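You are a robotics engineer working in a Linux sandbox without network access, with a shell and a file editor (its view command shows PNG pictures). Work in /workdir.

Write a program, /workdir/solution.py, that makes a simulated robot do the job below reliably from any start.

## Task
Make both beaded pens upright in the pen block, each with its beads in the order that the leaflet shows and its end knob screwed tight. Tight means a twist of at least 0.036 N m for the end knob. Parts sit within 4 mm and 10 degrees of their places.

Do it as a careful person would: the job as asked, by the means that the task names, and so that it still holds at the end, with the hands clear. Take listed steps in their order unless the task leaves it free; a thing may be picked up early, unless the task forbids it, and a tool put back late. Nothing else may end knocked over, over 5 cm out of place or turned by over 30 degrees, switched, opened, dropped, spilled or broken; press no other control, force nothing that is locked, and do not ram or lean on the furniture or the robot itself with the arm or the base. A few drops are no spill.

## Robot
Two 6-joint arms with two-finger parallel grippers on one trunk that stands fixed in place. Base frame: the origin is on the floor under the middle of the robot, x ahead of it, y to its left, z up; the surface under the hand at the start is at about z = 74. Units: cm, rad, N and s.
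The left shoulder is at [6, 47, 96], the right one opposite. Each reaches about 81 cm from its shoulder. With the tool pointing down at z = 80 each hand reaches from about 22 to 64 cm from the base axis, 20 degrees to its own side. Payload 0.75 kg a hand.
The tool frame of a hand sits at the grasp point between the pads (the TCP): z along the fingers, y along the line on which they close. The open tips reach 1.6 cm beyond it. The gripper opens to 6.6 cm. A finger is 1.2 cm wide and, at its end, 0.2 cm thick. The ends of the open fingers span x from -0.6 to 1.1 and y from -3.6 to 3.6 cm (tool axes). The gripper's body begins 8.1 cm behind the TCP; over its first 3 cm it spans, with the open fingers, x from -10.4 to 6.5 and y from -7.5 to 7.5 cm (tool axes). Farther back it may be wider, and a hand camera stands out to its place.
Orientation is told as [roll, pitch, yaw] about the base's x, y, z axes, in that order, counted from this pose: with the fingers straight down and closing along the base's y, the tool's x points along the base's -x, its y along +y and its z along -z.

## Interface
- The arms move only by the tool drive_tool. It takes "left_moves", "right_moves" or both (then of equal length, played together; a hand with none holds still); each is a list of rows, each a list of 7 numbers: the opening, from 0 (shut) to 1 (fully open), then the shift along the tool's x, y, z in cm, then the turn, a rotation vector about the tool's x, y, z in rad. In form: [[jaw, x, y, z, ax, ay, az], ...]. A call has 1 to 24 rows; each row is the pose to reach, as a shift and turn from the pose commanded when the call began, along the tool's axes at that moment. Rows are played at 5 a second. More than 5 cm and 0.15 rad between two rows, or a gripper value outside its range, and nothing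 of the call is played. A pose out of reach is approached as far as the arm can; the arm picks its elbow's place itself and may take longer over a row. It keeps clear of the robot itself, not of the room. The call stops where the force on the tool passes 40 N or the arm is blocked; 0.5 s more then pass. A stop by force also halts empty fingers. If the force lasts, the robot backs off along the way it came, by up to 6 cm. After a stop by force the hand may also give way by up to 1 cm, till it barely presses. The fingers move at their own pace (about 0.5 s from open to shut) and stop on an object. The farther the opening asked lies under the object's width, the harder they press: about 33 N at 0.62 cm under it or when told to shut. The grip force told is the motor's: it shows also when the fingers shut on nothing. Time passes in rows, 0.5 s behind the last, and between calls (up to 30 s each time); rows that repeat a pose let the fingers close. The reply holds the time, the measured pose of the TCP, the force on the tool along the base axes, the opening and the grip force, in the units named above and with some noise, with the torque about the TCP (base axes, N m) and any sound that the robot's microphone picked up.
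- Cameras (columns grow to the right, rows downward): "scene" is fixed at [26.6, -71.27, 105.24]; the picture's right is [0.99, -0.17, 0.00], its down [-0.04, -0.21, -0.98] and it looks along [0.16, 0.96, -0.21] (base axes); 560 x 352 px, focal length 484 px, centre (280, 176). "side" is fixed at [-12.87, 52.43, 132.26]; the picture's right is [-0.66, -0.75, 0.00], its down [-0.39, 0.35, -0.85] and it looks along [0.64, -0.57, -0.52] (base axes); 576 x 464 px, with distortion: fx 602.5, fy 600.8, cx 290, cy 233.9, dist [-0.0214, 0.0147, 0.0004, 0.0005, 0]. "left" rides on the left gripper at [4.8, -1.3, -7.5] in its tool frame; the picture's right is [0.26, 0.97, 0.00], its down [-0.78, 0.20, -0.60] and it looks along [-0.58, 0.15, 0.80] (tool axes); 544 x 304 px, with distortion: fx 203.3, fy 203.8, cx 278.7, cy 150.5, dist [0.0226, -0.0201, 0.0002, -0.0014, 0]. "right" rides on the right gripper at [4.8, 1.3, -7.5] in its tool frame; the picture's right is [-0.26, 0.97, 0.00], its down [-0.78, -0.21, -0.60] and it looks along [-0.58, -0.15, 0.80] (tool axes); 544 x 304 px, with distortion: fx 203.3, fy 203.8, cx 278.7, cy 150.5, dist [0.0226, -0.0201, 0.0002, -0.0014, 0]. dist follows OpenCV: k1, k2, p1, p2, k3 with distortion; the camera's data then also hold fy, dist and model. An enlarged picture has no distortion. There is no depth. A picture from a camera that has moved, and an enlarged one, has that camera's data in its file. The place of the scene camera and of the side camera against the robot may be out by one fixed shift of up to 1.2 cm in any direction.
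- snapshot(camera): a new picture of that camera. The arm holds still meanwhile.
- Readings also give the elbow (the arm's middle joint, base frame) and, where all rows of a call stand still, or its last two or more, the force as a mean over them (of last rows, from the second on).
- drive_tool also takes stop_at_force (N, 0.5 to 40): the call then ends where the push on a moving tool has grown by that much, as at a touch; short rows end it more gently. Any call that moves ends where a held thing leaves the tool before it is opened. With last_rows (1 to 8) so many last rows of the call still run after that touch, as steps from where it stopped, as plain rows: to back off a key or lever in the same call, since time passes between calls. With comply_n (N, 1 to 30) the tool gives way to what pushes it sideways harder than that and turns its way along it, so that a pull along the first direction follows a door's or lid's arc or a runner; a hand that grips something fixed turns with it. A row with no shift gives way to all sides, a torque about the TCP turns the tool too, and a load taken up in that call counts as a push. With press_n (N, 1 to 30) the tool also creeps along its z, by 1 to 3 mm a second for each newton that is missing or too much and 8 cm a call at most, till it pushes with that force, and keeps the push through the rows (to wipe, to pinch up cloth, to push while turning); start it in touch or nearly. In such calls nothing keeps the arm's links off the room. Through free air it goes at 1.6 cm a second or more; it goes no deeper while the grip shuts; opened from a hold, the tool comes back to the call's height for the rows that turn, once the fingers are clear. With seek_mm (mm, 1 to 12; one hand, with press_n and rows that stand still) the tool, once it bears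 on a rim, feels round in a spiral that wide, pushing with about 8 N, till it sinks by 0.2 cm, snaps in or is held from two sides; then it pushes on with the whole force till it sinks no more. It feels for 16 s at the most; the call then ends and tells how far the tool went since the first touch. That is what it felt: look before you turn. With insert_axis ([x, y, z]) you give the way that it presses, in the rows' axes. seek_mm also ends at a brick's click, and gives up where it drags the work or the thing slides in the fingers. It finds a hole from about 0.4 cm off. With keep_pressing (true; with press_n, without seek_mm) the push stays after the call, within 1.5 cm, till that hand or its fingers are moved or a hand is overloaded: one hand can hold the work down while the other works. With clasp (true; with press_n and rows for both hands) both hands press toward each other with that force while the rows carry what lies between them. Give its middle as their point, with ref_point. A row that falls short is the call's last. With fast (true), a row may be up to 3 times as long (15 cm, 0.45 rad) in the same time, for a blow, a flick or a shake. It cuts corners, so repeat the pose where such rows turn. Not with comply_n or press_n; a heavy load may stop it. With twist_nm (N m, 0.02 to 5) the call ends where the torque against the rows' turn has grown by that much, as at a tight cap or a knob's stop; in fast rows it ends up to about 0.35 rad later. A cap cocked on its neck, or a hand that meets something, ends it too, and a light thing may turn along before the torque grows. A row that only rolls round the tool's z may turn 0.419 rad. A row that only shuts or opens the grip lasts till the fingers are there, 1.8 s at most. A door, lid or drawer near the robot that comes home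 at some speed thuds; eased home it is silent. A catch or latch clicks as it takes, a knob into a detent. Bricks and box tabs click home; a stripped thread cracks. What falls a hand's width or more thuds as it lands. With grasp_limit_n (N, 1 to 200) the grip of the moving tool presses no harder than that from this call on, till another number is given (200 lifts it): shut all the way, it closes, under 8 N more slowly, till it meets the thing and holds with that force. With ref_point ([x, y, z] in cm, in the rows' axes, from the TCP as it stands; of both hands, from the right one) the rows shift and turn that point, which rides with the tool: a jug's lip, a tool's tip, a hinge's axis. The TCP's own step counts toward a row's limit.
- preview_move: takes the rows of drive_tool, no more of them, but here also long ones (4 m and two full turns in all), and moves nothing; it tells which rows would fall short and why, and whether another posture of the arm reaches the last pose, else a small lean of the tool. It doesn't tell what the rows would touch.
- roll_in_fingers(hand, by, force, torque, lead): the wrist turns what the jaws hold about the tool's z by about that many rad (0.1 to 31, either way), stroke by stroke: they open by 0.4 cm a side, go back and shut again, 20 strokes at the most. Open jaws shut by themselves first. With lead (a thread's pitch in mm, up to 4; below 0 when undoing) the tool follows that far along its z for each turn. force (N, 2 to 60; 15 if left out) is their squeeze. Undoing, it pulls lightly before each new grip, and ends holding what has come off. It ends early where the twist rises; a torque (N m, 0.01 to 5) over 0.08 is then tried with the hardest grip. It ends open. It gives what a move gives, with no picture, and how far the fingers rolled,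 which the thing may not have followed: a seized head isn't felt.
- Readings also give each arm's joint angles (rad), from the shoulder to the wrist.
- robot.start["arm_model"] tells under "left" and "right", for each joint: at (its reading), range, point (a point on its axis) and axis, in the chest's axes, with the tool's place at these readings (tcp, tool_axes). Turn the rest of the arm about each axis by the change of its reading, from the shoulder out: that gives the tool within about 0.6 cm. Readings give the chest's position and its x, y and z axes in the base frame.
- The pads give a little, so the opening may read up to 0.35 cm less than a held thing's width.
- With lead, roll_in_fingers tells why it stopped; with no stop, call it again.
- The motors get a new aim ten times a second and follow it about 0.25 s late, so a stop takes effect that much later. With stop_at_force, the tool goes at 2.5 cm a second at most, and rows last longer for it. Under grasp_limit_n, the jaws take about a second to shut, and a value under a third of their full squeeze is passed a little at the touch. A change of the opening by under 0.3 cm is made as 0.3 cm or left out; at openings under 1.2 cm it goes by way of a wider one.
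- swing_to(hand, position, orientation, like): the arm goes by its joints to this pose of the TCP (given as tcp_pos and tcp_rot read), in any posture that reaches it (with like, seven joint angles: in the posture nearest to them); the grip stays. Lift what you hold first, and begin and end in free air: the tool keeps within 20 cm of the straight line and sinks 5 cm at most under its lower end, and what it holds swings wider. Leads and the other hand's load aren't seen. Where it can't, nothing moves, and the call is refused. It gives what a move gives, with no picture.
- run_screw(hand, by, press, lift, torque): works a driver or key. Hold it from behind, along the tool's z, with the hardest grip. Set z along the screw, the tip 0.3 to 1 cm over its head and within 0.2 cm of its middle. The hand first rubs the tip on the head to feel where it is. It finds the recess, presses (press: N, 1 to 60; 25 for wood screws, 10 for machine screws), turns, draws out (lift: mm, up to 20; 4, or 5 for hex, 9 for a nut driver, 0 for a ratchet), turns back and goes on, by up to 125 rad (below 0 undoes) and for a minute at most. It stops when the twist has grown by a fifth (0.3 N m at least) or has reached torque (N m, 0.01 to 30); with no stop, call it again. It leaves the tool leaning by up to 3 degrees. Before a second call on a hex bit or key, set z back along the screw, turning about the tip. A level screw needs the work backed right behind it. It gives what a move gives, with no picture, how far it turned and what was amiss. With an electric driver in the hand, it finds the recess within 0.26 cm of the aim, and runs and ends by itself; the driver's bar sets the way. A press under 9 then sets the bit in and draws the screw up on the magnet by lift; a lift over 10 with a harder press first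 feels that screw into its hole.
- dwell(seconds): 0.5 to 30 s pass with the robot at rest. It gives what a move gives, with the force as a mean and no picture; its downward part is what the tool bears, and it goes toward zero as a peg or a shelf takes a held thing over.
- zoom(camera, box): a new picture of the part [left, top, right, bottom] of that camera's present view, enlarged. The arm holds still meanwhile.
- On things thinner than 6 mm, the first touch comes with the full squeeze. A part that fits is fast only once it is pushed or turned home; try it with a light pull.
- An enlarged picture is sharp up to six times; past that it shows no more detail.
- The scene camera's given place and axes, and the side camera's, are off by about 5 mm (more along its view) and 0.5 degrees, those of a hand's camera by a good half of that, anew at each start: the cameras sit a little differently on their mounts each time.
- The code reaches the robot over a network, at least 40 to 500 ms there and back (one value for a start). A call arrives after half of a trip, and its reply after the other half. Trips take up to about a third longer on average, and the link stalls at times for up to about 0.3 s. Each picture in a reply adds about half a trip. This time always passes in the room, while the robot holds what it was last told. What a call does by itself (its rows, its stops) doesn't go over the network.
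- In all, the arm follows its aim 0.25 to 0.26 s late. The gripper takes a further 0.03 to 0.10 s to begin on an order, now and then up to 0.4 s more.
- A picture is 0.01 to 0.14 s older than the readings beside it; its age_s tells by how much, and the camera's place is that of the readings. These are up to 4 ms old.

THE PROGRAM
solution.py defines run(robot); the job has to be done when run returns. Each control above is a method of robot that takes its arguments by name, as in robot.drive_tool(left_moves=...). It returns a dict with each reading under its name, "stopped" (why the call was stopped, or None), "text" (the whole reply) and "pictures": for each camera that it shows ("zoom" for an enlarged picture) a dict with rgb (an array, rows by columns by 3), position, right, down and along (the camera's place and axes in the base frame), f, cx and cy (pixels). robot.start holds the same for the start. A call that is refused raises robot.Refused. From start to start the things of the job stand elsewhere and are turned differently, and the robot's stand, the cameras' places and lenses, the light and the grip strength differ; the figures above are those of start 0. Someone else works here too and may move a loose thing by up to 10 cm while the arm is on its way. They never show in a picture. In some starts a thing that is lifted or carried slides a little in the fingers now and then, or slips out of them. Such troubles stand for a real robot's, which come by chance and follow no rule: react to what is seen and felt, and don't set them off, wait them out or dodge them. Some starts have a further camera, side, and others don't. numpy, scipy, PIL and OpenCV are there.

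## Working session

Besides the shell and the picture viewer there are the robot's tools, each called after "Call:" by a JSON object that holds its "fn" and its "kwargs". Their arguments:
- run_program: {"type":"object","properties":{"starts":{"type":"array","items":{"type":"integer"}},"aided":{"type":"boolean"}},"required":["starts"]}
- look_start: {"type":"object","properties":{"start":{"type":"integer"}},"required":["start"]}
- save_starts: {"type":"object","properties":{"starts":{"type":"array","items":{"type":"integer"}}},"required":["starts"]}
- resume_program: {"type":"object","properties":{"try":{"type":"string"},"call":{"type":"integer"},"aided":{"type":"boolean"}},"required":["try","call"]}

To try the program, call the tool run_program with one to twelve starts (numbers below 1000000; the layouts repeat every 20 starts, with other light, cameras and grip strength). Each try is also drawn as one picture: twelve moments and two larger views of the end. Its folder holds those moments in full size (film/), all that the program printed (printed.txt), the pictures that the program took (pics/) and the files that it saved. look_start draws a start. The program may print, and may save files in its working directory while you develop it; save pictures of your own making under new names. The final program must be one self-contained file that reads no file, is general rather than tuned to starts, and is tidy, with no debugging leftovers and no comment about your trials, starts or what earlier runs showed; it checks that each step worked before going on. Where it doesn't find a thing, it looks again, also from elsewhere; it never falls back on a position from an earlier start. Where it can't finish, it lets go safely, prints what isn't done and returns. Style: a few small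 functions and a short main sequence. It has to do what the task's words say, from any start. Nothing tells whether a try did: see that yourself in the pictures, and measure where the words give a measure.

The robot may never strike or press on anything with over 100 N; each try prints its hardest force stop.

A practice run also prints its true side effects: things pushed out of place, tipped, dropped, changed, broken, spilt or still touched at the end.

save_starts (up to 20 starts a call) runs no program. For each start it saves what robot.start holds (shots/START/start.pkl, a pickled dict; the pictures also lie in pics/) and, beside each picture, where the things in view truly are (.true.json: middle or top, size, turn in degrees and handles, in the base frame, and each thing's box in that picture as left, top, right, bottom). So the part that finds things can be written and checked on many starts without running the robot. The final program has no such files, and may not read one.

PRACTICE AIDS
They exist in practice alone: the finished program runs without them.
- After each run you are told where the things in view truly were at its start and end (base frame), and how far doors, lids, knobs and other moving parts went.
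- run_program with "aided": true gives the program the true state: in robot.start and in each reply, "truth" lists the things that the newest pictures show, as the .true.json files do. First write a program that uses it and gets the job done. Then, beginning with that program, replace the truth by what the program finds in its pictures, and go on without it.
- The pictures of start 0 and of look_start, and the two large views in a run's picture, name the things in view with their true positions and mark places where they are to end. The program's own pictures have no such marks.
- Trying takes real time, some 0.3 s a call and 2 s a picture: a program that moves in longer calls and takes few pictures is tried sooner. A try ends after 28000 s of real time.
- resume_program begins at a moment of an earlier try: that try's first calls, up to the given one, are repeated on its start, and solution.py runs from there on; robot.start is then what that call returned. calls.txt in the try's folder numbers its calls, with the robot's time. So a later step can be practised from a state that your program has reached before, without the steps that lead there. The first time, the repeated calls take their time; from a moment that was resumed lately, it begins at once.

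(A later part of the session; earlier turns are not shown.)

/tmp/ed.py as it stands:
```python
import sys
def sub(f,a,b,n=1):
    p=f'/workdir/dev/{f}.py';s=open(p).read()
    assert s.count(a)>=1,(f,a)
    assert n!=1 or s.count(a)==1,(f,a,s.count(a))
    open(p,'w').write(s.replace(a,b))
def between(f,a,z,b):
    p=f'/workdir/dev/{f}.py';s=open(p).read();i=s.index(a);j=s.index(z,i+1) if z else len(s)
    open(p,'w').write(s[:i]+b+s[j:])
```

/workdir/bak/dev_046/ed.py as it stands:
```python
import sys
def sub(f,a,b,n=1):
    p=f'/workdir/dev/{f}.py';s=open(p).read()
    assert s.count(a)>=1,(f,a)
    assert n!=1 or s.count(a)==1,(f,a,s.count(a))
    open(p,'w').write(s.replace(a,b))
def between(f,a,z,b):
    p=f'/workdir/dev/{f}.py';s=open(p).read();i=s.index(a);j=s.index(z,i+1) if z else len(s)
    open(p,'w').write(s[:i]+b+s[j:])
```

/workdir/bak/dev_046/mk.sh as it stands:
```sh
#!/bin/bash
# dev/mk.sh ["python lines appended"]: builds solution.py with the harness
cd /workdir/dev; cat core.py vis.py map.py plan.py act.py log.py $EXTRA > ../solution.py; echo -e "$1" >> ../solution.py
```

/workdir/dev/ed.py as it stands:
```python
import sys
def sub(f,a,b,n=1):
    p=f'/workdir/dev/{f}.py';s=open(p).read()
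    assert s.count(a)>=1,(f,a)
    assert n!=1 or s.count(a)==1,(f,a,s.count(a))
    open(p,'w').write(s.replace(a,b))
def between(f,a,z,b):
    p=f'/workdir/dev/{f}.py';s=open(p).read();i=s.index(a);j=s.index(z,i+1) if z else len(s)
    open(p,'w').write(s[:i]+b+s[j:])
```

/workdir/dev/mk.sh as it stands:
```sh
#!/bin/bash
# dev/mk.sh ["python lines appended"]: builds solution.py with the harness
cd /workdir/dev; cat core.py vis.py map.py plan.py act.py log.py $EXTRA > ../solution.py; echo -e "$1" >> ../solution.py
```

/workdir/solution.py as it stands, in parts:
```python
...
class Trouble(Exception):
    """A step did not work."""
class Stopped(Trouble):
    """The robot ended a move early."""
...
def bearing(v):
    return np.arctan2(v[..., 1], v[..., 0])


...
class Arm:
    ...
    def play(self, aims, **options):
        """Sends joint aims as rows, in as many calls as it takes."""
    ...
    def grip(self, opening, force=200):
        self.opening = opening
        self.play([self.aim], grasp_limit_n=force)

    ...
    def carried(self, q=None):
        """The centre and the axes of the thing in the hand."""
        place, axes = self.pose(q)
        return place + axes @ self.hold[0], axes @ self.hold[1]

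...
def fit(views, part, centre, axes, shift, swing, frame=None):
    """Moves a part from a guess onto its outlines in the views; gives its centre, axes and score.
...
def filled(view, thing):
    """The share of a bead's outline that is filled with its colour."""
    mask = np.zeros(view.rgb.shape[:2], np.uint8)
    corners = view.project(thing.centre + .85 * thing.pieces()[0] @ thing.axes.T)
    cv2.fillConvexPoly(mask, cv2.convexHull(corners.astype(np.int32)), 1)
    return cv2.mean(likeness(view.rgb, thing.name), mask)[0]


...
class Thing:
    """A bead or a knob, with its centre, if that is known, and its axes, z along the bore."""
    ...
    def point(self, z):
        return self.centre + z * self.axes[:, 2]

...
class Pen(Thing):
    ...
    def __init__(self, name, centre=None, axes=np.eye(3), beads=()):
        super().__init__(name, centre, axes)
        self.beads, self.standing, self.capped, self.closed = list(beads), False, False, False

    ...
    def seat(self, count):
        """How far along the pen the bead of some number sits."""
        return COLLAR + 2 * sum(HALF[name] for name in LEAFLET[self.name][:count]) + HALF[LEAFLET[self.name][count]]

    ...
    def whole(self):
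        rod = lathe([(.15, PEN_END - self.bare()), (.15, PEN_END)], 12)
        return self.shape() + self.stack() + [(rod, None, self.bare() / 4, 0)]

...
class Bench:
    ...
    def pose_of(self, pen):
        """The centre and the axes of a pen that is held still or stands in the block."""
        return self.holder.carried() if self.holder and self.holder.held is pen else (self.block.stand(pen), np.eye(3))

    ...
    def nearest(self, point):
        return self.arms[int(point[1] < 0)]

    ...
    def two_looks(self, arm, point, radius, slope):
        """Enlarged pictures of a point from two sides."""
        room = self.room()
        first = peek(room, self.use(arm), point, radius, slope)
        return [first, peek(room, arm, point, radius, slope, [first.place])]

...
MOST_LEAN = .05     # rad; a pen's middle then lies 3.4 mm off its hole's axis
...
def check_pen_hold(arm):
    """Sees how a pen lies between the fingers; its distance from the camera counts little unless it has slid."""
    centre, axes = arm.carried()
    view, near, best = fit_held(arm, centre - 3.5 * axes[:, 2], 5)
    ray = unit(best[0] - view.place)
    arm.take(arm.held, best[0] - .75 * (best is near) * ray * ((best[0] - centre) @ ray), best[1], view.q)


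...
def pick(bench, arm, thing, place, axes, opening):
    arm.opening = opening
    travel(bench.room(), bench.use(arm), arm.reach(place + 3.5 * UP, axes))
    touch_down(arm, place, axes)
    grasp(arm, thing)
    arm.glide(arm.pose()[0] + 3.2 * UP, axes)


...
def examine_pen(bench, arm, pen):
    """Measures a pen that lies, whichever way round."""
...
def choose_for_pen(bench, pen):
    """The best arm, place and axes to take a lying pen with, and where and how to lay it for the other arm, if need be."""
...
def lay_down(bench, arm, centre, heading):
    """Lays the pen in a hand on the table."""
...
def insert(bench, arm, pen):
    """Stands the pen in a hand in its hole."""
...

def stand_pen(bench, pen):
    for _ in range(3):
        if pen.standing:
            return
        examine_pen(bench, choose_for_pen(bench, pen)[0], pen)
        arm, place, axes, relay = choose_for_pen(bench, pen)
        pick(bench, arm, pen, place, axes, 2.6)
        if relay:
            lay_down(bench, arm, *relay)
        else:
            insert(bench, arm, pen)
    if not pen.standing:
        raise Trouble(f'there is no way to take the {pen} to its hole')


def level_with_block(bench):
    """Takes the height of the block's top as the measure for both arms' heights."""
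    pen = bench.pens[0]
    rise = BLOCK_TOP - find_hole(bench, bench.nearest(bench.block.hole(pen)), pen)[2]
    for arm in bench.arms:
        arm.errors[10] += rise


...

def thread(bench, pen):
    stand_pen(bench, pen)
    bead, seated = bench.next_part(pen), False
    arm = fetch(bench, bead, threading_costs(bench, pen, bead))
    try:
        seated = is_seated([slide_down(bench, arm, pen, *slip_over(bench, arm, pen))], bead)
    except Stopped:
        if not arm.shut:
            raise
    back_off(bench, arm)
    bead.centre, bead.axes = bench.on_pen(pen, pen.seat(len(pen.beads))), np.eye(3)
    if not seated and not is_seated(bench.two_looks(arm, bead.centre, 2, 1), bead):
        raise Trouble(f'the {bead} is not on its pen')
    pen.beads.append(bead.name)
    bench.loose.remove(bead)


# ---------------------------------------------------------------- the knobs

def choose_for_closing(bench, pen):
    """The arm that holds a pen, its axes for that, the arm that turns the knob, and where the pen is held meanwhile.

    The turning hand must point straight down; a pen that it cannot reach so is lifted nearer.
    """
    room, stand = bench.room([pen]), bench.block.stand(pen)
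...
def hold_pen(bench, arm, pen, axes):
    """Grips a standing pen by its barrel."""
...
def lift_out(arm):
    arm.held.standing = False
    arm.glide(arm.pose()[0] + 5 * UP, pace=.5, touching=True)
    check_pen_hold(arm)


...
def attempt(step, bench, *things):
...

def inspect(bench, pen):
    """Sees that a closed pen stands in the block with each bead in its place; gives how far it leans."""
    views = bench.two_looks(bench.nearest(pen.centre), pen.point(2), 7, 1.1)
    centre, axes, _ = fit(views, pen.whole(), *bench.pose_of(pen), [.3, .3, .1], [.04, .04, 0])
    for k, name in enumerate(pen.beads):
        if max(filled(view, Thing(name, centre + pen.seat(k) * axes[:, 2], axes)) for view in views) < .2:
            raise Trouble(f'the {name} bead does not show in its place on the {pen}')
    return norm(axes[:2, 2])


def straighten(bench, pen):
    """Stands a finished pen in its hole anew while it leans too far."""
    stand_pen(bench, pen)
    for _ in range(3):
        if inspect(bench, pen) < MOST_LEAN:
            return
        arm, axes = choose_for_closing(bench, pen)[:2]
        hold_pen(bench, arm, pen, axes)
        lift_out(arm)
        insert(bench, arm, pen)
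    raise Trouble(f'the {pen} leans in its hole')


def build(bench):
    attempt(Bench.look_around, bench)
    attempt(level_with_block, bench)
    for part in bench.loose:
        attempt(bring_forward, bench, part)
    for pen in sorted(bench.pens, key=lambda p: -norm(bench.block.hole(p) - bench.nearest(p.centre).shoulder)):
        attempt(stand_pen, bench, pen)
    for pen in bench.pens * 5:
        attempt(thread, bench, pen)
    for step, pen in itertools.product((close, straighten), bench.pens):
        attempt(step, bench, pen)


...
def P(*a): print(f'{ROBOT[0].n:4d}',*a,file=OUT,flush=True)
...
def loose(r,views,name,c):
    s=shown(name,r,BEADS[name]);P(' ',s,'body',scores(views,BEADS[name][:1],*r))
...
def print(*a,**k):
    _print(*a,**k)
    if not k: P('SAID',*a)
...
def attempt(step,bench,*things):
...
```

```bash
cd /workdir; cat > dev/_e.py <<'E'
from ed import *
between('act','def inspect(','def straighten(','')
between('act','def stand_pen(','def level_with_block(','''def inspect(bench, pen):
    """Looks at a pen in the block; gives how many of its beads show in their places, from the barrel up, and its lean."""
    views = bench.two_looks(bench.nearest(pen.centre), pen.point(2), 7, 1.1)
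    centre, axes, _ = fit(views, pen.whole(), *bench.pose_of(pen), [.3, .3, .1], [.04, .04, 0])
    shown = [max(filled(view, Thing(name, centre + pen.seat(k) * axes[:, 2], axes)) for view in views) > .2 for k, name in enumerate(pen.beads)]
    return (shown + [False]).index(False), norm(axes[:2, 2])


def stand_pen(bench, pen):
    """Stands a pen in its hole if it lies; beads that it has lost meanwhile count as loose again."""
    for _ in range(3):
        if not pen.standing:
            examine_pen(bench, choose_for_pen(bench, pen)[0], pen)
            arm, place, axes, bed = choose_for_pen(bench, pen)
            pick(bench, arm, pen, place, axes, 2.6)
            pen.has_lain = True
            if bed:
                check_pen_hold(arm)
                lay_down(bench, arm, bed)
            else:
                insert(bench, arm, pen)
    if not pen.standing:
        raise Trouble(f'there is no way to take the {pen} to its hole')
    if pen.has_lain and pen.beads and not pen.capped:
        count = inspect(bench, pen)[0]
        bench.loose += [Thing(name) for name in pen.beads[count:]]
        del pen.beads[count:]
    pen.has_lain = False


''')
sub('plan',"self.beads, self.standing, self.capped, self.closed = list(beads), False, False, False","self.beads = list(beads)\n        self.standing = self.has_lain = self.capped = self.closed = False")
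sub('act','''def thread(bench, pen):
    stand_pen(bench, pen)
''','''def thread(bench, pen):
''')
sub('act','''    bench.loose.remove(bead)

''','''    bench.loose.remove(bead)


def bead_up(bench, pen, count):
    """Sees to it that a pen stands in the block with so many of its beads on."""
    stand_pen(bench, pen)
    while len(pen.beads) < count:
        thread(bench, pen)

''')
sub('act','''    stand_pen(bench, pen)
    if pen.closed:''','''    bead_up(bench, pen, 5)
    if pen.closed:''')
sub('act','''    for pen in bench.pens * 5:
        attempt(thread, bench, pen)
''','''    for count, pen in itertools.product(range(1, 6), bench.pens):
        attempt(bead_up, bench, pen, count)
''')
between('act','def straighten(','def build(','''def leans(bench, pen, most):
    """Sees that a finished pen has all its beads in order; tells whether it leans too far."""
    stand_pen(bench, pen)
    count, lean = inspect(bench, pen)
    if count < len(pen.beads):
        raise Trouble(f'the {pen.beads[count]} bead does not show in its place on the {pen}')
    return lean > most


def straighten(bench):
    """Stands the finished pens in their holes anew while they lean."""
    for most in MOST_LEAN:
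        leaning = [pen for pen in bench.pens if leans(bench, pen, most)]
        if not leaning:
            return
        for pen in leaning:
            arm, axes = choose_for_closing(bench, pen)[:2]
            hold_pen(bench, arm, pen, axes)
            lift_out(arm)
            insert(bench, arm, pen)
    raise Trouble('a pen leans in its hole')


''')
E
dev/py dev/_e.py; cat > dev/x_fault.py <<'E'

# ---- fault injection
FAULT={}
def near(b,xy): return norm(b.block.centre[:2]-xy)<1.2
def once(k,n=1):
    FAULT[k]=FAULT.get(k,0)+1;return FAULT[k]==n
def drop(arm):
    P('FAULT drop',arm.held,arm.carried()[0]);arm.grip(3.0);arm.play([arm.aim]*2);arm.grip(0,25);raise Stopped('injected slip')
_come_down,_find_hole,_carry_to,_hover=come_down,find_hole,carry_to,hover_over_rod
def yaw(b): return np.degrees(bearing(b.block.axes[:,0]))%180
def is31(b): return near(b,(50.8,2)) and abs(yaw(b)-19)<6
def is24(b): return near(b,(51.4,2.8)) and abs(yaw(b)-171)<6
def hover_over_rod(b,arm,pen,axes):
    r=_hover(b,arm,pen,axes)
    if is31(b) and b.holder and not pen.standing:
        if once('k') : raise Trouble('injected knob trouble')
        if FAULT['k']==2: FAULT['hole']=1;raise Trouble('injected knob trouble 2')
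    return r
def find_hole(b,arm,pen):
    r=_find_hole(b,arm,pen)
    if FAULT.pop('hole',0): raise Trouble('injected hole trouble')
    if is24(b) and arm.held and once('p',2): drop(arm)
    return r
def carry_to(b,arm,work):
    _carry_to(b,arm,work)
    if is24(b) and once('c'): drop(arm)
E
EXTRA=x_fault.py dev/mk.sh 'ABORT[0]=6'; cp -r dev bak/dev_047; cat > dev/_v.py <<'E'
import re,ast,builtins
src=open('/workdir/solution.py').read();t=ast.parse(src)
names={n.id for n in ast.walk(t) if isinstance(n,ast.Name) and isinstance(n.ctx,ast.Load)}
defs={n.id for n in ast.walk(t) if isinstance(n,ast.Name) and isinstance(n.ctx,ast.Store)}|{n.name for n in ast.walk(t) if isinstance(n,(ast.FunctionDef,ast.ClassDef,ast.ExceptHandler))}|{n.arg for n in ast.walk(t) if isinstance(n,ast.arg)}|{a.asname or a.name for n in ast.walk(t) if isinstance(n,(ast.Import,ast.ImportFrom)) for a in n.names}
print('undefined',names-defs-set(dir(builtins)))
import os;os.chdir('/tmp');exec(compile(src,'s','exec'),{'__name__':'x'})
E
cp dev/_v.py dev/lint.py; dev/py dev/lint.py
```

```text
undefined set()
```

```bash
cd /workdir; ls; ls dev; wc -l dev/*.py solution.py; cat dev/x_fault.py
```

```text
__pycache__
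bak
dev
pics
runs
shots
solution.py
start0
v
_e.py
_v.py
act.py
an1.py
an10.py
an11.py
an12.py
an13.py
an2.py
an3.py
an4.py
an5.py
an6.py
an7.py
an8.py
an9.py
b.py
core.py
core_old.py
dry.py
e1.py
e10.py
e11.py
e12.py
e13.py
e14.py
e2.py
e3.py
e4.py
e5.py
e6.py
e7.py
e8.py
e9.py
ed.py
fit.py
har.py
k.py
lib0.py
lint.py
log.py
map.py
mk.sh
off.py
outs.py
plan.py
py
sfm.py
shape.py
sheet.py
t2.py
t3.py
t4.py
t_cal.py
tiles.py
vis.py
x1.py
x_fault.py
x_fric.py
x_noise.py
x_prev.py
x_servo.py
x_trace.py
    82 dev/_e.py
     6 dev/_v.py
   761 dev/act.py
    33 dev/an1.py
    18 dev/an10.py
    18 dev/an11.py
    16 dev/an12.py
    10 dev/an13.py
    30 dev/an2.py
     9 dev/an3.py
    14 dev/an4.py
     9 dev/an5.py
     8 dev/an6.py
    13 dev/an7.py
    15 dev/an8.py
    18 dev/an9.py
    17 dev/b.py
   472 dev/core.py
   363 dev/core_old.py
    36 dev/dry.py
    20 dev/e1.py
    20 dev/e10.py
    19 dev/e11.py
    21 dev/e12.py
    23 dev/e13.py
     7 dev/e14.py
    16 dev/e2.py
    20 dev/e3.py
    30 dev/e4.py
    35 dev/e5.py
    31 dev/e6.py
    29 dev/e7.py
    13 dev/e8.py
    45 dev/e9.py
     9 dev/ed.py
    51 dev/fit.py
    45 dev/har.py
    26 dev/k.py
    25 dev/lib0.py
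     6 dev/lint.py
   139 dev/log.py
   130 dev/map.py
    27 dev/off.py
     4 dev/outs.py
   366 dev/plan.py
   132 dev/sfm.py
    13 dev/shape.py
    12 dev/sheet.py
    19 dev/t2.py
    20 dev/t3.py
     2 dev/t4.py
    19 dev/t_cal.py
    11 dev/tiles.py
   137 dev/vis.py
    60 dev/x1.py
    26 dev/x_fault.py
    21 dev/x_fric.py
    28 dev/x_noise.py
    17 dev/x_prev.py
    38 dev/x_servo.py
    20 dev/x_trace.py
  2032 solution.py
  5712 total

# ---- fault injection
FAULT={}
def near(b,xy): return norm(b.block.centre[:2]-xy)<1.2
def once(k,n=1):
    FAULT[k]=FAULT.get(k,0)+1;return FAULT[k]==n
def drop(arm):
    P('FAULT drop',arm.held,arm.carried()[0]);arm.grip(3.0);arm.play([arm.aim]*2);arm.grip(0,25);raise Stopped('injected slip')
_come_down,_find_hole,_carry_to,_hover=come_down,find_hole,carry_to,hover_over_rod
def yaw(b): return np.degrees(bearing(b.block.axes[:,0]))%180
def is31(b): return near(b,(50.8,2)) and abs(yaw(b)-19)<6
def is24(b): return near(b,(51.4,2.8)) and abs(yaw(b)-171)<6
def hover_over_rod(b,arm,pen,axes):
    r=_hover(b,arm,pen,axes)
    if is31(b) and b.holder and not pen.standing:
        if once('k') : raise Trouble('injected knob trouble')
        if FAULT['k']==2: FAULT['hole']=1;raise Trouble('injected knob trouble 2')
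    return r
def find_hole(b,arm,pen):
    r=_find_hole(b,arm,pen)
    if FAULT.pop('hole',0): raise Trouble('injected hole trouble')
    if is24(b) and arm.held and once('p',2): drop(arm)
    return r
def carry_to(b,arm,work):
    _carry_to(b,arm,work)
    if is24(b) and once('c'): drop(arm)
```

```bash
cd /workdir; cat dev/core.py dev/vis.py
```

```text
"""Builds two beaded pens upright in the pen block."""
import contextlib
import itertools

import cv2
import numpy as np
from numpy.linalg import norm
from scipy.spatial.transform import Rotation

UP = np.array([0.0, 0.0, 1.0])


class Trouble(Exception):
    """A step did not work."""


class Stopped(Trouble):
    """The robot ended a move early."""


# ---------------------------------------------------------------- geometry

def unit(v):
    return v / norm(v, axis=-1, keepdims=True)


def turn(vector):
    return Rotation.from_rotvec(vector).as_matrix()


def turn_of(matrix):
    return Rotation.from_matrix(matrix).as_rotvec()


def about(axis, angle):
    """The turn about x, y or z (0, 1, 2) by one angle or by many."""
    i, j = (axis + 1) % 3, (axis + 2) % 3
    c, s, m = np.cos(angle), np.sin(angle), np.zeros(np.shape(angle) + (3, 3))
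    m[..., axis, axis], m[..., i, i], m[..., j, j], m[..., j, i], m[..., i, j] = 1, c, c, s, -s
    return m


def righting(direction):
    """The least turn that makes a direction point up."""
    axis = np.cross(direction, UP) + [1e-9, 0, 0]
    return turn(unit(axis) * np.arccos(np.clip(direction[..., 2:], -1, 1)))


def bearing(v):
    return np.arctan2(v[..., 1], v[..., 0])


def wrap(a):
    return (a + np.pi) % (2 * np.pi) - np.pi


def lattice(*axes):
    """All combinations of some values, one to a row."""
    return np.stack(np.meshgrid(*axes, indexing='ij'), -1).reshape(-1, len(axes))


def attitude(heading, lean):
    """Tool axes with the fingers leaning from straight down toward a heading."""
    return about(2, heading) @ about(1, np.pi - lean)


def crossing(origins, rays):
    """The point nearest to some rays."""
    across = np.eye(3) - rays[:, :, None] * rays[:, None, :]
    return np.linalg.solve(across.sum(0) + 1e-9 * np.eye(3), np.einsum('nij,nj->i', across, origins))


# ---------------------------------------------------------------- one arm

class Arm:
    """An arm that is steered by the true pose of its tool.

    Its errors are 6 joint offsets, the base's tilt (2) and shift (3), the camera's turn (3) and
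    shift (3) on its mount, and the sag of three joints under gravity.
    """
    ERROR_SIZE = np.array([.015, .01, .01, .05, .05, .05] + [.005] * 2 + [.3] * 3
                          + [.004] * 3 + [.3] * 3 + [.002] * 3)
    PLAY = np.array([.0025, .014, .005, .003, .003, .002])     # half of each joint's dead band, rad

    def __init__(self, robot, name, pair):
        self.robot, self.name, self.pair, self.side = robot, name, pair, 1 if name == 'left' else -1
        model = robot.start['arm_model'][name]
        self.signs = np.array([-self.side, 1, 1, -self.side, 1, -self.side])
        points, chest = np.array(model['point']), np.array(robot.start['chest position'])
        self.shoulder = points[1] + chest
        self.links = norm(np.diff([points[1], points[3], points[5], model['tcp']], axis=0), axis=1)
        upper = points[3] - points[1]
        self.crank = np.arctan2(norm(upper[:2]), upper[2]) - model['at'][1]
        self.limits = np.delete(model['range'], 2, 0)
        self.errors = np.zeros(len(self.ERROR_SIZE))
        self.q = np.delete(model['at'], 2) * self.signs
        self.aim = self.q.copy()
        self.sag = np.zeros(6)
        self.opening = 6.6
        self.reply = robot.start
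        self.held, self.hold = None, None       # the thing in the hand; its centre and axes in the tool's frame
        place, axes = self.read_pose(self.q)
        self.picture = robot.start['pictures'][name]
        self.mount = np.array([4.82, -1.275 * self.side, -7.46]), axes.T @ camera_axes(self.picture)
        self.camera_shift = self.picture['position'] - place - axes @ self.mount[0]

    def elbow(self, q):
        return self.shoulder + self.links[0] * (about(2, q[..., 0]) @ about(1, q[..., 1] + self.crank))[..., 2]

    def read_pose(self, q):
        """The tool's place and axes as the robot reads them at joint angles q."""
        fore = about(2, q[..., 0]) @ about(1, q[..., 1] + q[..., 2])
        axes = fore @ about(2, q[..., 3]) @ about(1, q[..., 4]) @ about(2, q[..., 5])
        return self.elbow(q) + self.links[1] * fore[..., 2] + self.links[2] * axes[..., 2], axes

    def read_joints(self, place, axes):
        """The inverse of read_pose, with a straight elbow where the arm is too short."""
        upper, fore, hand = self.links
        wrist = place - hand * axes[..., 2] - self.shoulder
        far = np.clip(norm(wrist, axis=-1), 15, upper + fore - 1e-6)
        bend = np.arccos((far ** 2 - upper ** 2 - fore ** 2) / (2 * upper * fore))
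        pitch = np.arccos(unit(wrist)[..., 2]) - np.arcsin(fore * np.sin(bend) / far)
        rest = about(1, -pitch - bend) @ about(2, -bearing(wrist)) @ axes
        return np.stack([bearing(wrist), pitch - self.crank, bend + self.crank, bearing(rest[..., 2]),
                         np.arccos(np.clip(rest[..., 2, 2], -1, 1)), np.arctan2(rest[..., 2, 1], -rest[..., 2, 0])], -1)

    def offsets(self, q, errors):
        fore, roll, bend = q[..., 1] + q[..., 2], q[..., 3], q[..., 4]
        tool = np.sin(fore) * np.cos(bend) + np.cos(fore) * np.sin(bend) * np.cos(roll)
        wrist = np.cos(fore) * np.sin(bend) + np.sin(fore) * np.cos(bend) * np.cos(roll)
        loads = np.stack([np.sin(q[..., 1] + self.crank) + .6 * np.sin(fore) + .15 * tool, np.sin(fore) + .25 * tool, wrist], -1)
        return errors[:6] + (loads * errors[17:]) @ np.eye(6)[[1, 2, 4]]

    def pose(self, q=None, errors=None):
        """The tool's true place and axes."""
        q, errors = self.q if q is None else q, self.errors if errors is None else errors
        place, axes = self.read_pose(q + self.offsets(q, errors))
        tilt = about(0, errors[6]) @ about(1, errors[7])
        return self.shoulder + errors[8:11] + (place - self.shoulder) @ tilt.T, tilt @ axes

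    def camera_pose(self, q, errors=None):
        errors = self.errors if errors is None else errors
        place, axes = self.pose(q, errors)
        return place + axes @ (self.mount[0] + errors[14:17]), axes @ turn(errors[11:14]) @ self.mount[1]

    def joints_for(self, place, axes):
        """The joint readings at which the tool truly has a pose, or many; NaN where there are none."""
        tilt = about(0, self.errors[6]) @ about(1, self.errors[7])
        true = self.read_joints(self.shoulder + (place - self.shoulder - self.errors[8:11]) @ tilt, tilt.T @ axes)
        q = wrap(true - self.offsets(true, self.errors))
        good = (self.leeway(q) > .03) & (np.minimum(q, true)[..., 2] > self.crank + .15) & (np.minimum(q, true)[..., 4] > .12)
        return np.where(good[..., None], q, np.nan)

    def reach(self, place, axes):
        q = self.joints_for(place, axes)
        if np.isnan(q).any():
            raise Trouble(f'the {self.name} arm cannot reach {place.round(1)}')
        return q

    def leeway(self, q):
        return np.minimum(q - self.limits[:, 0], self.limits[:, 1] - q).min(-1)

    def strain(self, q):
        """How awkward postures are: near a joint's end, or with the elbow or the wrist nearly straight."""
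        return .02 / self.leeway(q) ** 2 + .1 / (q[..., 2] - self.crank) ** 2 + .1 / q[..., 4] ** 2

    def note(self, reply):
        """Takes the joint angles from a reply, refined by the finer reading of the tool's place."""
        self.reply = reply
        q = np.delete(reply[self.name + '_joint angles'], 2) * self.signs
        place = self.read_pose(q)[0]
        slope = (self.read_pose(q + 1e-4 * np.eye(6))[0] - place).T / 1e-4
        miss = reply[self.name + '_tcp_pos'] - place
        self.q = q + slope.T @ np.linalg.solve(slope @ slope.T + 100 * np.eye(3), miss)

    @property
    def width(self):
        return self.reply[self.name + '_width']

    @property
    def shut(self):
        return self.width < .6

    def play(self, aims, **options):
        """Sends joint aims as rows, in as many calls as it takes."""
        aims = list(aims)
        while aims:
            place, axes = self.read_pose(self.aim)
            rows = []
            while aims and len(rows) < 24 and not (rows and norm(rows[-1][4:]) > 2.7):
                aim = aims.pop(0)
                goal, goal_axes = self.read_pose(aim)
                row = self.opening / 6.6, *axes.T @ (goal - place), *turn_of(axes.T @ goal_axes)
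                rows.append([round(float(v), 5) for v in row])
            try:
                reply = self.robot.drive_tool(**{self.name + '_moves': rows}, **options)
            except self.robot.Refused as refusal:
                raise Trouble(f'the {self.name} arm refused a move: {refusal}') from refusal
            for arm in self.pair:
                arm.note(reply)
            self.aim = self.q.copy() if reply['stopped'] else aim
            if reply['stopped']:
                raise Stopped(f'the {self.name} arm stopped: {reply["stopped"]}')

    def steps(self, start, end, pace):
        """Joint aims from start to end, at most pace cm apart at the tool."""
        places, axes = self.read_pose(np.linspace(start, end, 9))
        shift = norm(np.diff(places, axis=0), axis=1).max()
        angle = norm(turn_of(axes[:-1].transpose(0, 2, 1) @ axes[1:]), axis=1).max()
        count = max(8 * shift / pace, 8 * angle / .13, np.abs(end - start).max() / .2, 1)
        return list(np.linspace(start, end, int(np.ceil(count)) + 1)[1:])

    def follow(self, path, rest=1, pace=4.0, touching=False, **options):
        """Moves through a list of joint readings, leading the joints by their friction and their sag."""
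        aims, before = [self.aim], self.q
        for last, q in zip([self.q, *path], path):
            aims += self.steps(aims[-1], q - self.sag + self.PLAY * np.clip((q - last) / .0018, -1, 1) ** 3, pace)
        self.play(aims[1:] + aims[-1:] * rest, **options)
        if not touching:
            self.learn_sag(before if len(path) < 2 else path[-2], .5)

    def learn_sag(self, before, gain):
        """Corrects the joints' sag by where a move from some readings has brought them to rest."""
        lag, moved = self.q - self.aim, self.q - before
        stuck = np.clip(self.sag, lag - self.PLAY, lag + self.PLAY)
        self.sag = np.where(np.abs(moved) > .0015, self.sag + gain * (lag + np.sign(moved) * self.PLAY - self.sag), stuck)

    def line(self, start, end, spacing=1.0):
        """The joint readings along a straight line between two poses."""
        swing = turn_of(start[1].T @ end[1])
        count = int(max(norm(end[0] - start[0]) / spacing, norm(swing) / .08)) + 1
        t = np.arange(1, count + 1)[:, None] / count
        return self.joints_for(start[0] + t * (end[0] - start[0]), start[1] @ turn(t * swing))

    def glide(self, place, axes=None, pace=1.0, **options):
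        """Moves the tool along a straight line, by pace cm a row."""
        start = self.pose()
        path = self.line(start, (place, start[1] if axes is None else axes), pace)
        if not np.abs(np.diff([self.q, *path], axis=0)).max() < .7:
            raise Trouble(f'the {self.name} arm cannot reach {place.round(1)}')
        self.follow(path, **options)

    def miss(self, point, goal):
        """The way from a point of the tool to a goal."""
        place, axes = self.pose()
        return goal - place - axes @ point

    def nudge(self, point, goal):
        """Brings a point of the tool to a near goal, allowing for the joints' dead bands.

        The commanded pose is shifted and not turned, which the joints follow most smoothly.
        """
        (place, axes), before = self.read_pose(self.aim), self.q
        across = np.linspace(-.6, .6, 25)
        ways = lattice(across, across, [-1.2, -.8, -.4, -.2, 0, .2, .4, .8, 1.2])
        aims = self.read_joints(place + self.miss(point, goal) + ways, axes)
        doubt = np.random.default_rng(0).standard_normal((3, 1, 6)) * .2 * self.PLAY
        middle = aims + self.sag + np.vstack([doubt, -doubt])
        places, tools = self.pose(np.clip(self.q, middle - self.PLAY, middle + self.PLAY))
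        cost = (((places + tools @ point - goal) * [1, 1, .3]) ** 2).sum(2).mean(0) + .003 * (ways ** 2).sum(1)
        self.play([aims[cost.argmin()]] * 2)
        self.learn_sag(before, .7)

    def bearing_down(self):
        """The force with which the tool rests on something, from the shoulder's torque less its friction."""
        place, axes = self.pose()
        lever = (place - self.links[2] * axes[:, 2] - self.shoulder) / 100
        torque = np.cross(lever, self.reply[self.name + '_ft_force']) + self.reply[self.name + '_moment']
        return (-torque @ about(2, self.q[0])[:, 1] - 1.8) / norm((place - self.shoulder)[:2] / 100)

    def sink(self, point, goal, below=0.0, force=3.5, slack=.08):
        """Lowers a point of the tool in short steps to a goal and on below it; tells whether it met no force.

        Just over the goal it lingers while it is off to the side by more than the slack.
        """
        sag, patience = self.sag, 5
        for _ in range(30):
            miss, load = self.miss(point, goal), self.bearing_down()
            if miss[2] > below - .12:
                return True
            if load > force:
                break
            stiction = .1 * np.clip(-2 - load, 0, 3)
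            step = min(np.clip(.5 * abs(miss[2]), .22, .55), below - miss[2]) + stiction
            if -.5 < miss[2] < -.08 and norm(miss[:2]) > slack and patience:
                step, patience = .03, patience - 1
            self.nudge(point, goal - (miss[2] + step) * UP)
        self.sag = sag
        return False

    def grip(self, opening, force=200):
        self.opening = opening
        self.play([self.aim], grasp_limit_n=force)

    def roll(self, angle, pace=.4, **options):
        """Turns the last joint alone to some reading; tells whether a rising twist ended that early."""
        angles = np.linspace(self.aim[5], angle, int(abs(angle - self.aim[5]) / pace) + 2)
        try:
            self.play([np.append(self.aim[:5], a) for a in angles[1:]], **options)
        except Stopped:
            if 'torque grew' not in self.reply['stopped']:
                raise
            return True
        return False

    def take(self, thing, centre, axes):
        """Notes that the hand holds a thing, and where that is."""
        place, tool = self.pose()
        self.held, self.hold = thing, (tool.T @ (centre - place), tool.T @ axes)

    def carried(self, q=None):
        """The centre and the axes of the thing in the hand."""
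        place, axes = self.pose(q)
        return place + axes @ self.hold[0], axes @ self.hold[1]

    def release(self, opening):
        self.held.centre, self.held.axes = self.carried()
        self.held = None
        self.grip(opening)

    def look(self, point=None, radius=None):
        """A picture from the hand's camera: all of it, or enlarged on a ball around a point."""
        if point is None:
            picture = self.robot.snapshot(camera=self.name)['pictures'][self.name]
< truncated lines 325-336 >
... picture, q if np.abs(q - self.q).max() < .05 else self.q)


# ---------------------------------------------------------------- pictures

def camera_axes(picture):
    u, _, v = np.linalg.svd(np.array([picture['right'], picture['down'], picture['along']]).T)
    return u @ v


class View:
    """A picture from a hand's camera, with the camera's true place and axes."""

    def __init__(self, arm, picture, q):
        self.arm, self.q, self.rgb, self.width = arm, q, picture['rgb'], arm.width
        self.f = picture['f']
        self.matrix = np.array([[self.f, 0, picture['cx'] - .5], [0, picture.get('fy', self.f), picture['cy'] - .5], [0, 0, 1]])
        self.dist = np.array(picture.get('dist', np.zeros(5)), float)
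        self.cache = {}
        self.update()

    def update(self):
        self.place, self.axes = self.arm.camera_pose(self.q)

    def project(self, points):
        local = (np.reshape(points, (-1, 3)) - self.place) @ self.axes
        flat = local[:, :2] / np.maximum(local[:, 2:], 1e-3)
        r2 = np.minimum((flat ** 2).sum(1, keepdims=True), 3.0)
        k1, k2, p1, p2 = self.dist[:4]
        bent = flat * (1 + k1 * r2 + k2 * r2 ** 2 + 2 * np.clip(flat, -2, 2) @ [[p2], [p1]]) + r2 * [p2, p1]
        return bent * np.diag(self.matrix)[:2] + self.matrix[:2, 2]

    def flat(self, pixels):
        return cv2.undistortPoints(np.reshape(pixels, (-1, 1, 2)).astype(float), self.matrix, self.dist)[:, 0]

    def rays(self, pixels):
        flat = self.flat(pixels)
        return unit(np.c_[flat, np.ones(len(flat))] @ self.axes.T)

    def at_height(self, pixels, z):
        rays = self.rays(pixels)
        return self.place + rays * ((z - self.place[2]) / rays[:, 2:])

    def layers(self, colour, step):
        """Log brightness of red, green and blue, and likeness to a colour, blurred to suit a step."""
        key = colour, round(2 * np.log2(step))
        if key not in self.cache:
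            like = likeness(self.rgb, colour) if colour in COLOURS else np.zeros(self.rgb.shape[:2], np.float32)
            stack = np.dstack([np.log(self.rgb.astype(np.float32) + 10), like])
            self.cache[key] = cv2.GaussianBlur(stack, (0, 0), .55 * 2 ** (key[1] / 2))
        return self.cache[key]


# ---------------------------------------------------------------- calibration

def landmarks(view):
    """SIFT points of a picture, away from the black fingers."""
    bright = cv2.morphologyEx((view.rgb.max(2) > 75).astype(np.uint8), cv2.MORPH_CLOSE, np.ones((9, 9)))
    sift = cv2.SIFT_create(1200, contrastThreshold=.02, enable_precise_upscale=True)
    points, marks = sift.detectAndCompute(cv2.cvtColor(view.rgb, cv2.COLOR_RGB2GRAY), cv2.erode(bright, np.ones((7, 7))))
    return view.flat([p.pt for p in points]), np.sqrt(marks / marks.sum(1, keepdims=True))


def matches(a, b):
    likeness = a @ b.T
    best = likeness.argmax(1)
    gaps = np.sqrt(2.00001 - 2 * np.partition(likeness, -2, axis=1)[:, -2:])
    good = np.flatnonzero((likeness.argmax(0)[best] == np.arange(len(a))) & (gaps[:, 1] < .75 * gaps[:, 0]))
    return good, best[good]


def tracks(views, flats, pairs, slack):
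    """Chains the matches that agree with the cameras' poses; gives 3D points and their sightings."""
    rays = [unit(np.c_[f, np.ones(len(f))] @ v.axes.T) for v, f in zip(views, flats)]
    groups = {}
    for (i, j), (a, b) in pairs.items():
        good = np.abs(np.cross(rays[i][a], rays[j][b]) @ unit(views[i].place - views[j].place)) < slack
        for m, n in zip(a[good], b[good]):
            one, two = groups.get((i, m), {i: m}), groups.get((j, n), {j: n})
            if one is not two and not one.keys() & two.keys():
                one.update(two)
                groups.update({key: one for key in one.items()})
    points, sightings = [], []
    for group in {id(g): g for g in groups.values() if len(g) > 2}.values():
        origins, seen = np.array([views[i].place for i in group]), np.array([rays[i][m] for i, m in group.items()])
        point = crossing(origins, seen)
        if np.median(norm(unit(point - origins) - seen, axis=1)) < slack and 8 < norm(point - origins, axis=1).min() < 120:
            sightings += [(i, len(points), *flats[i][m]) for i, m in group.items()]
            points.append(point)
    return np.array(points), np.array(sightings)


def adjust(arms, views, points, sightings, scales):
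    """Bundle adjustment of the arms' errors and the points; gives the misses in pixels."""
    which, point = sightings[:, :2].T.astype(int)
    size, f = len(Arm.ERROR_SIZE), views[0].f
    prior = np.tile(Arm.ERROR_SIZE, len(arms)) ** -2.0
    for scale in scales:
        slopes = np.zeros((len(views), 6, size * len(arms)))
        for view, slope in zip(views, slopes):
            for k in range(size):
                place, axes = view.arm.camera_pose(view.q, view.arm.errors + 1e-5 * np.eye(size)[k])
                spin = axes @ view.axes.T
                slope[:, arms.index(view.arm) * size + k] = np.r_[spin[2, 1], spin[0, 2], spin[1, 0], place - view.place] / 1e-5
        axes, offset = np.array([v.axes for v in views])[which], points[point] - np.array([v.place for v in views])[which]
        local = np.einsum('nji,nj->ni', axes, offset)
        depth = np.maximum(local[:, 2:], 1)
        miss = (local[:, :2] / depth - sightings[:, 2:]) * f
        weight = 2 / np.sqrt(1 + (miss ** 2).sum(1, keepdims=True) / scale ** 2)
        by_point = (axes[:, :, :2] - axes[:, :, 2:] * (local[:, :2] / depth)[:, None]).transpose(0, 2, 1) * (f * weight / depth)[..., None]
        by_error = np.concatenate([np.cross(by_point, offset[:, None]), -by_point], 2) @ slopes[which]
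        own, mixed, pull = np.zeros((len(points), 3, 3)) + 1e-3 * np.eye(3), np.zeros((len(points), 3, len(prior))), np.zeros((len(points), 3))
        np.add.at(own, point, by_point.transpose(0, 2, 1) @ by_point)
        np.add.at(mixed, point, by_point.transpose(0, 2, 1) @ by_error)
        np.add.at(pull, point, np.einsum('nij,ni->nj', by_point, miss * weight))
        own = np.linalg.inv(own)
        flat, shared = by_error.reshape(-1, len(prior)), (own @ mixed).reshape(-1, len(prior))
        step = -np.linalg.solve(flat.T @ flat + np.diag(prior) - mixed.reshape(-1, len(prior)).T @ shared,
                                flat.T @ (miss * weight).ravel() + prior * np.concatenate([a.errors for a in arms]) - shared.T @ pull.ravel())
        points -= np.einsum('nij,nj->ni', own, pull + mixed @ step)
        for arm, change in zip(arms, step.reshape(len(arms), -1)):
            arm.errors = arm.errors + change
        for view in views:
            view.update()
    return norm(miss, axis=1)


def calibrate(arms, views):
    """Finds the arms' errors from pictures of the same things taken in many postures."""
    flats, marks = zip(*map(landmarks, views))
    pairs = {(i, j): matches(marks[i], marks[j]) for i, j in itertools.combinations(range(len(views)), 2)}
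    for slack, scales in ((.1, np.geomspace(10, 1, 8)), (.012, np.geomspace(2, .5, 5)), (.005, [.5] * 4)):
        points, sightings = tracks(views, flats, pairs, slack)
        misses = adjust(arms, views, points, sightings, scales)
    if len(points) < 100 or np.median(misses) > 1:
        raise Trouble('the pictures do not agree on where the hands are')
    return points


# ---------------------------------------------------------------- parts and how they look

# hue, its tolerance, least and most saturation
COLOURS = {'purple': (283, 25, .27, 1.1), 'white': (None, None, -.1, .3), 'green': (105, 20, .38, 1.1), 'red': (2, 9, .56, 1.1),
           'yellow': (48, 10, .55, 1.1), 'blue': (214, 16, .33, 1.1), 'orange': (26, 8, .63, 1.1), 'pink': (-14, 14, .22, .57),
           'gold': (39, 13, .63, 1.1), 'teal': (170, 20, .35, 1.1), 'wood': (20, 16, .3, .75)}
SHADES = {'dark': -2, 'bright': 1}
BLACK = np.log(45)


def likeness(rgb, colour):
    """How well each pixel has a colour, from 0 to 1."""
    hue, tolerance, least, most = COLOURS[colour]
    h, s, v = cv2.split(cv2.cvtColor(rgb.astype(np.float32) / 255, cv2.COLOR_RGB2HSV))
    if hue is None:
        tone = np.minimum((.065 - np.abs(1 - rgb[..., ::2].sum(2) / (2.0 * rgb[..., 1] + 2))) / .04, (v - .35) / .1).astype(np.float32)
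    else:
        tone = (tolerance - np.abs((h - hue + 180) % 360 - 180)) / (.6 * tolerance)
    return np.clip(np.minimum.reduce([tone, (s - least) / .08, (most - s) / .08, (v - .16) / .08]) + .5, 0, 1)


def lathe(profile, sides=24):
    """The corners of a body of revolution about z, from its (radius, height) pairs."""
    angles = np.arange(sides) * 2 * np.pi / sides
    return np.array([(r * np.cos(a), r * np.sin(a), z) for r, z in profile for a in angles], np.float32)


def outlines(corners, count=56):
    """Points and outward normals spread along the convex hulls of many sets of pixels."""
    angles = np.arange(40, dtype=np.float32) * np.float32(np.pi / 20) + np.float32(.03)
    extreme = (np.stack([np.cos(angles), np.sin(angles)], 1) @ corners.transpose(0, 2, 1)).argmax(2)
    rows = np.arange(len(corners))[:, None]
    hull = corners[rows, extreme]
    sides = np.roll(hull, -1, 1) - hull
    lengths = np.sqrt((sides ** 2).sum(2)) + 1e-5
    ends = lengths.cumsum(1) / lengths.sum(1, keepdims=True)
    marks = (np.arange(count) + .5) / count
    side = np.searchsorted((ends + rows).ravel(), marks + rows) - 40 * rows
    along = sides[rows, side] / lengths[rows, side, None]
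    back = (ends[rows, side] - marks) * lengths.sum(1, keepdims=True)
    return hull[rows, side] + sides[rows, side] - along * back[..., None], along[..., ::-1] * [1, -1]


def rate(views, part, centres, axes, blur):
    """How well a part's outlines, at each of many poses, lie on edges of the right colours."""
    total = np.zeros(len(centres))
    for view in views:
        for corners, colour, weight, face in part:
            middle = centres.mean(0) + axes[0] @ corners.mean(0)
            step = max(blur * view.f / norm(middle - view.place), 1.3)
            pixels = view.project(centres[:, None] + corners @ axes.transpose(0, 2, 1))
            points, normals = outlines(pixels.reshape(len(centres), -1, 2).astype(np.float32))
            layers = view.layers(colour, step)
            inner, outer = (cv2.remap(layers, np.float32(points + side * step * normals), None, cv2.INTER_LINEAR) for side in (-1, 1))
            change = inner - outer
            contrast = np.sqrt((change[..., :3] ** 2).sum(2))
            if colour in SHADES:
                score = np.tanh(SHADES[colour] * change[..., :3].mean(2))
            else:
                score = (contrast / (contrast + .25) + min(blur / .04, 1) * change[..., 3]) / 2 * (np.minimum(inner, outer)[..., :3].max(2) > BLACK)
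            facing = np.clip(4 * face * (axes[:, :, 2] * unit(view.place - centres)).sum(1) - .6, 0, 1) if face else 1
            total += weight * facing * score.mean(1)
    return total / len(views)


def fit(views, part, centre, axes, shift, swing, frame=None):
    """Moves a part from a guess onto its outlines in the views; gives its centre, axes and score.

    shift (cm) and swing (rad) tell how far off the guess may be: along its own axes or those of a frame, and about its own.
    """
    random, frame = np.random.default_rng(0), axes if frame is None else frame
    spread = np.r_[np.ones(3) * shift, np.ones(3) * swing]
    mean, root = np.zeros(6), np.eye(6)
    for blur in np.repeat(np.geomspace(max(np.max(shift) / 2, .04), .01, 6), 3):
        tries = mean + random.standard_normal((160, 6)) @ root
        centres = centre + (tries[:, :3] * spread[:3]) @ frame.T
        turned = axes @ Rotation.from_rotvec(tries[:, 3:] * spread[3:]).as_matrix()
        scores = rate(views, part, centres, turned, blur) - .004 * (tries ** 2).sum(1)
        best = tries[np.argsort(-scores)[:20]]
        root = np.linalg.cholesky(.75 * (best - mean).T @ (best - mean) / len(best) + .25 * root.T @ root).T
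        mean = best.mean(0)
    centre, axes = centre + frame @ (mean[:3] * spread[:3]), axes @ turn(mean[3:] * spread[3:])
    return centre, axes, rate(views, part, centre[None], axes[None], .03)[0]


def ball(radius, height):
    angles = np.linspace(-1, 1, 9) * np.arcsin(height / 2 / radius)
    return lathe(zip(radius * np.cos(angles), radius * np.sin(angles)), 18)


def bead(body, colour, depth):
    """Pieces of a part: corners, colour, weight, and the end of the axis from which alone it shows."""
    return [(body, colour, 1, 0)] + [(lathe([(.175, face * depth)], 12), 'dark', .5, face) for face in (1, -1)]


FACETED = lathe([(.52, -.745), (.97, -.355), (.97, .355), (.52, .745)], 6)
SPACER = lathe([(.59, -.5), (.715, -.365), (.715, .365), (.59, .5)], 16)
KNOB = [(lathe([(.632, -.6), (.632, .44), (.413, .7)], 12), None, 1, 0), (lathe([(.632, .44), (.413, .7)], 12), None, 1, 0),
        (lathe([(.413, .7)], 12), 'bright', .7, 1)]
HOLE = [(lathe([(.65, 0)]), 'dark', 1, 0)]
BARE_ROD = [(lathe([(.15, -.3), (.15, .3)], 12), None, 1, 0)]
BEADS = {c: bead(ball(.8, 1.43), c, .6) for c in ('purple', 'red', 'blue', 'pink')}
BEADS.update({c: bead(ball(1.05, 1.93), c, .875) for c in ('white', 'orange')})
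BEADS.update({c: bead(FACETED, c, .655) for c in ('green', 'yellow')})
BEADS['gold'] = bead(SPACER, 'gold', .43) + [(lathe([(.59, .5)], 16), None, .5, 1)]
BEADS['knob'] = KNOB
RADIUS = {name: norm(pieces[0][0][:, :2], axis=1).max() for name, pieces in BEADS.items()}
HALF = dict(purple=.715, red=.715, blue=.715, pink=.715, white=.965, orange=.965, green=.745, yellow=.745, gold=.5, knob=.68)


def fit_loose(views, name, centre):
    """Finds a bead or a knob that may lie any way up; gives its centre and axes."""
    part = BEADS[name]
    radius = norm(part[0][0], axis=1).mean()
    turns = Rotation.random(1500, 0).as_matrix()
    found = [fit(views, part, centre, np.eye(3), .45, [0, 0, .4])]
    centre = fit(views, [(ball(radius, 1.9 * radius), part[0][1], 1, 0)], centre, np.eye(3), .45, 0)[0]
    found.append(fit(views, part, centre, np.eye(3), .1, [0, 0, .4]))
    for axes in turns[np.argsort(-rate(views, part, np.tile(centre, (len(turns), 1)), turns, .07))[:3]]:
        found.append(fit(views, part, centre, axes, .08, .12))
    centre, axes, _ = max(found, key=lambda f: f[2] + .05 * (f[1][2, 2] > .9999))
    return centre, axes @ about(0, np.pi * (axes[2, 2] < 0 and name != 'knob'))


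def filled(view, thing):
    """The share of a bead's outline that is filled with its colour."""
    mask = np.zeros(view.rgb.shape[:2], np.uint8)
    corners = view.project(thing.centre + .85 * thing.pieces()[0] @ thing.axes.T)
    cv2.fillConvexPoly(mask, cv2.convexHull(corners.astype(np.int32)), 1)
    return cv2.mean(likeness(view.rgb, thing.name), mask)[0]


def scores(views, part, centre, axes):
    """How well a part at a pose shows in each view."""
    return np.array([rate([view], part, centre[None], axes[None], .03)[0] for view in views])
```

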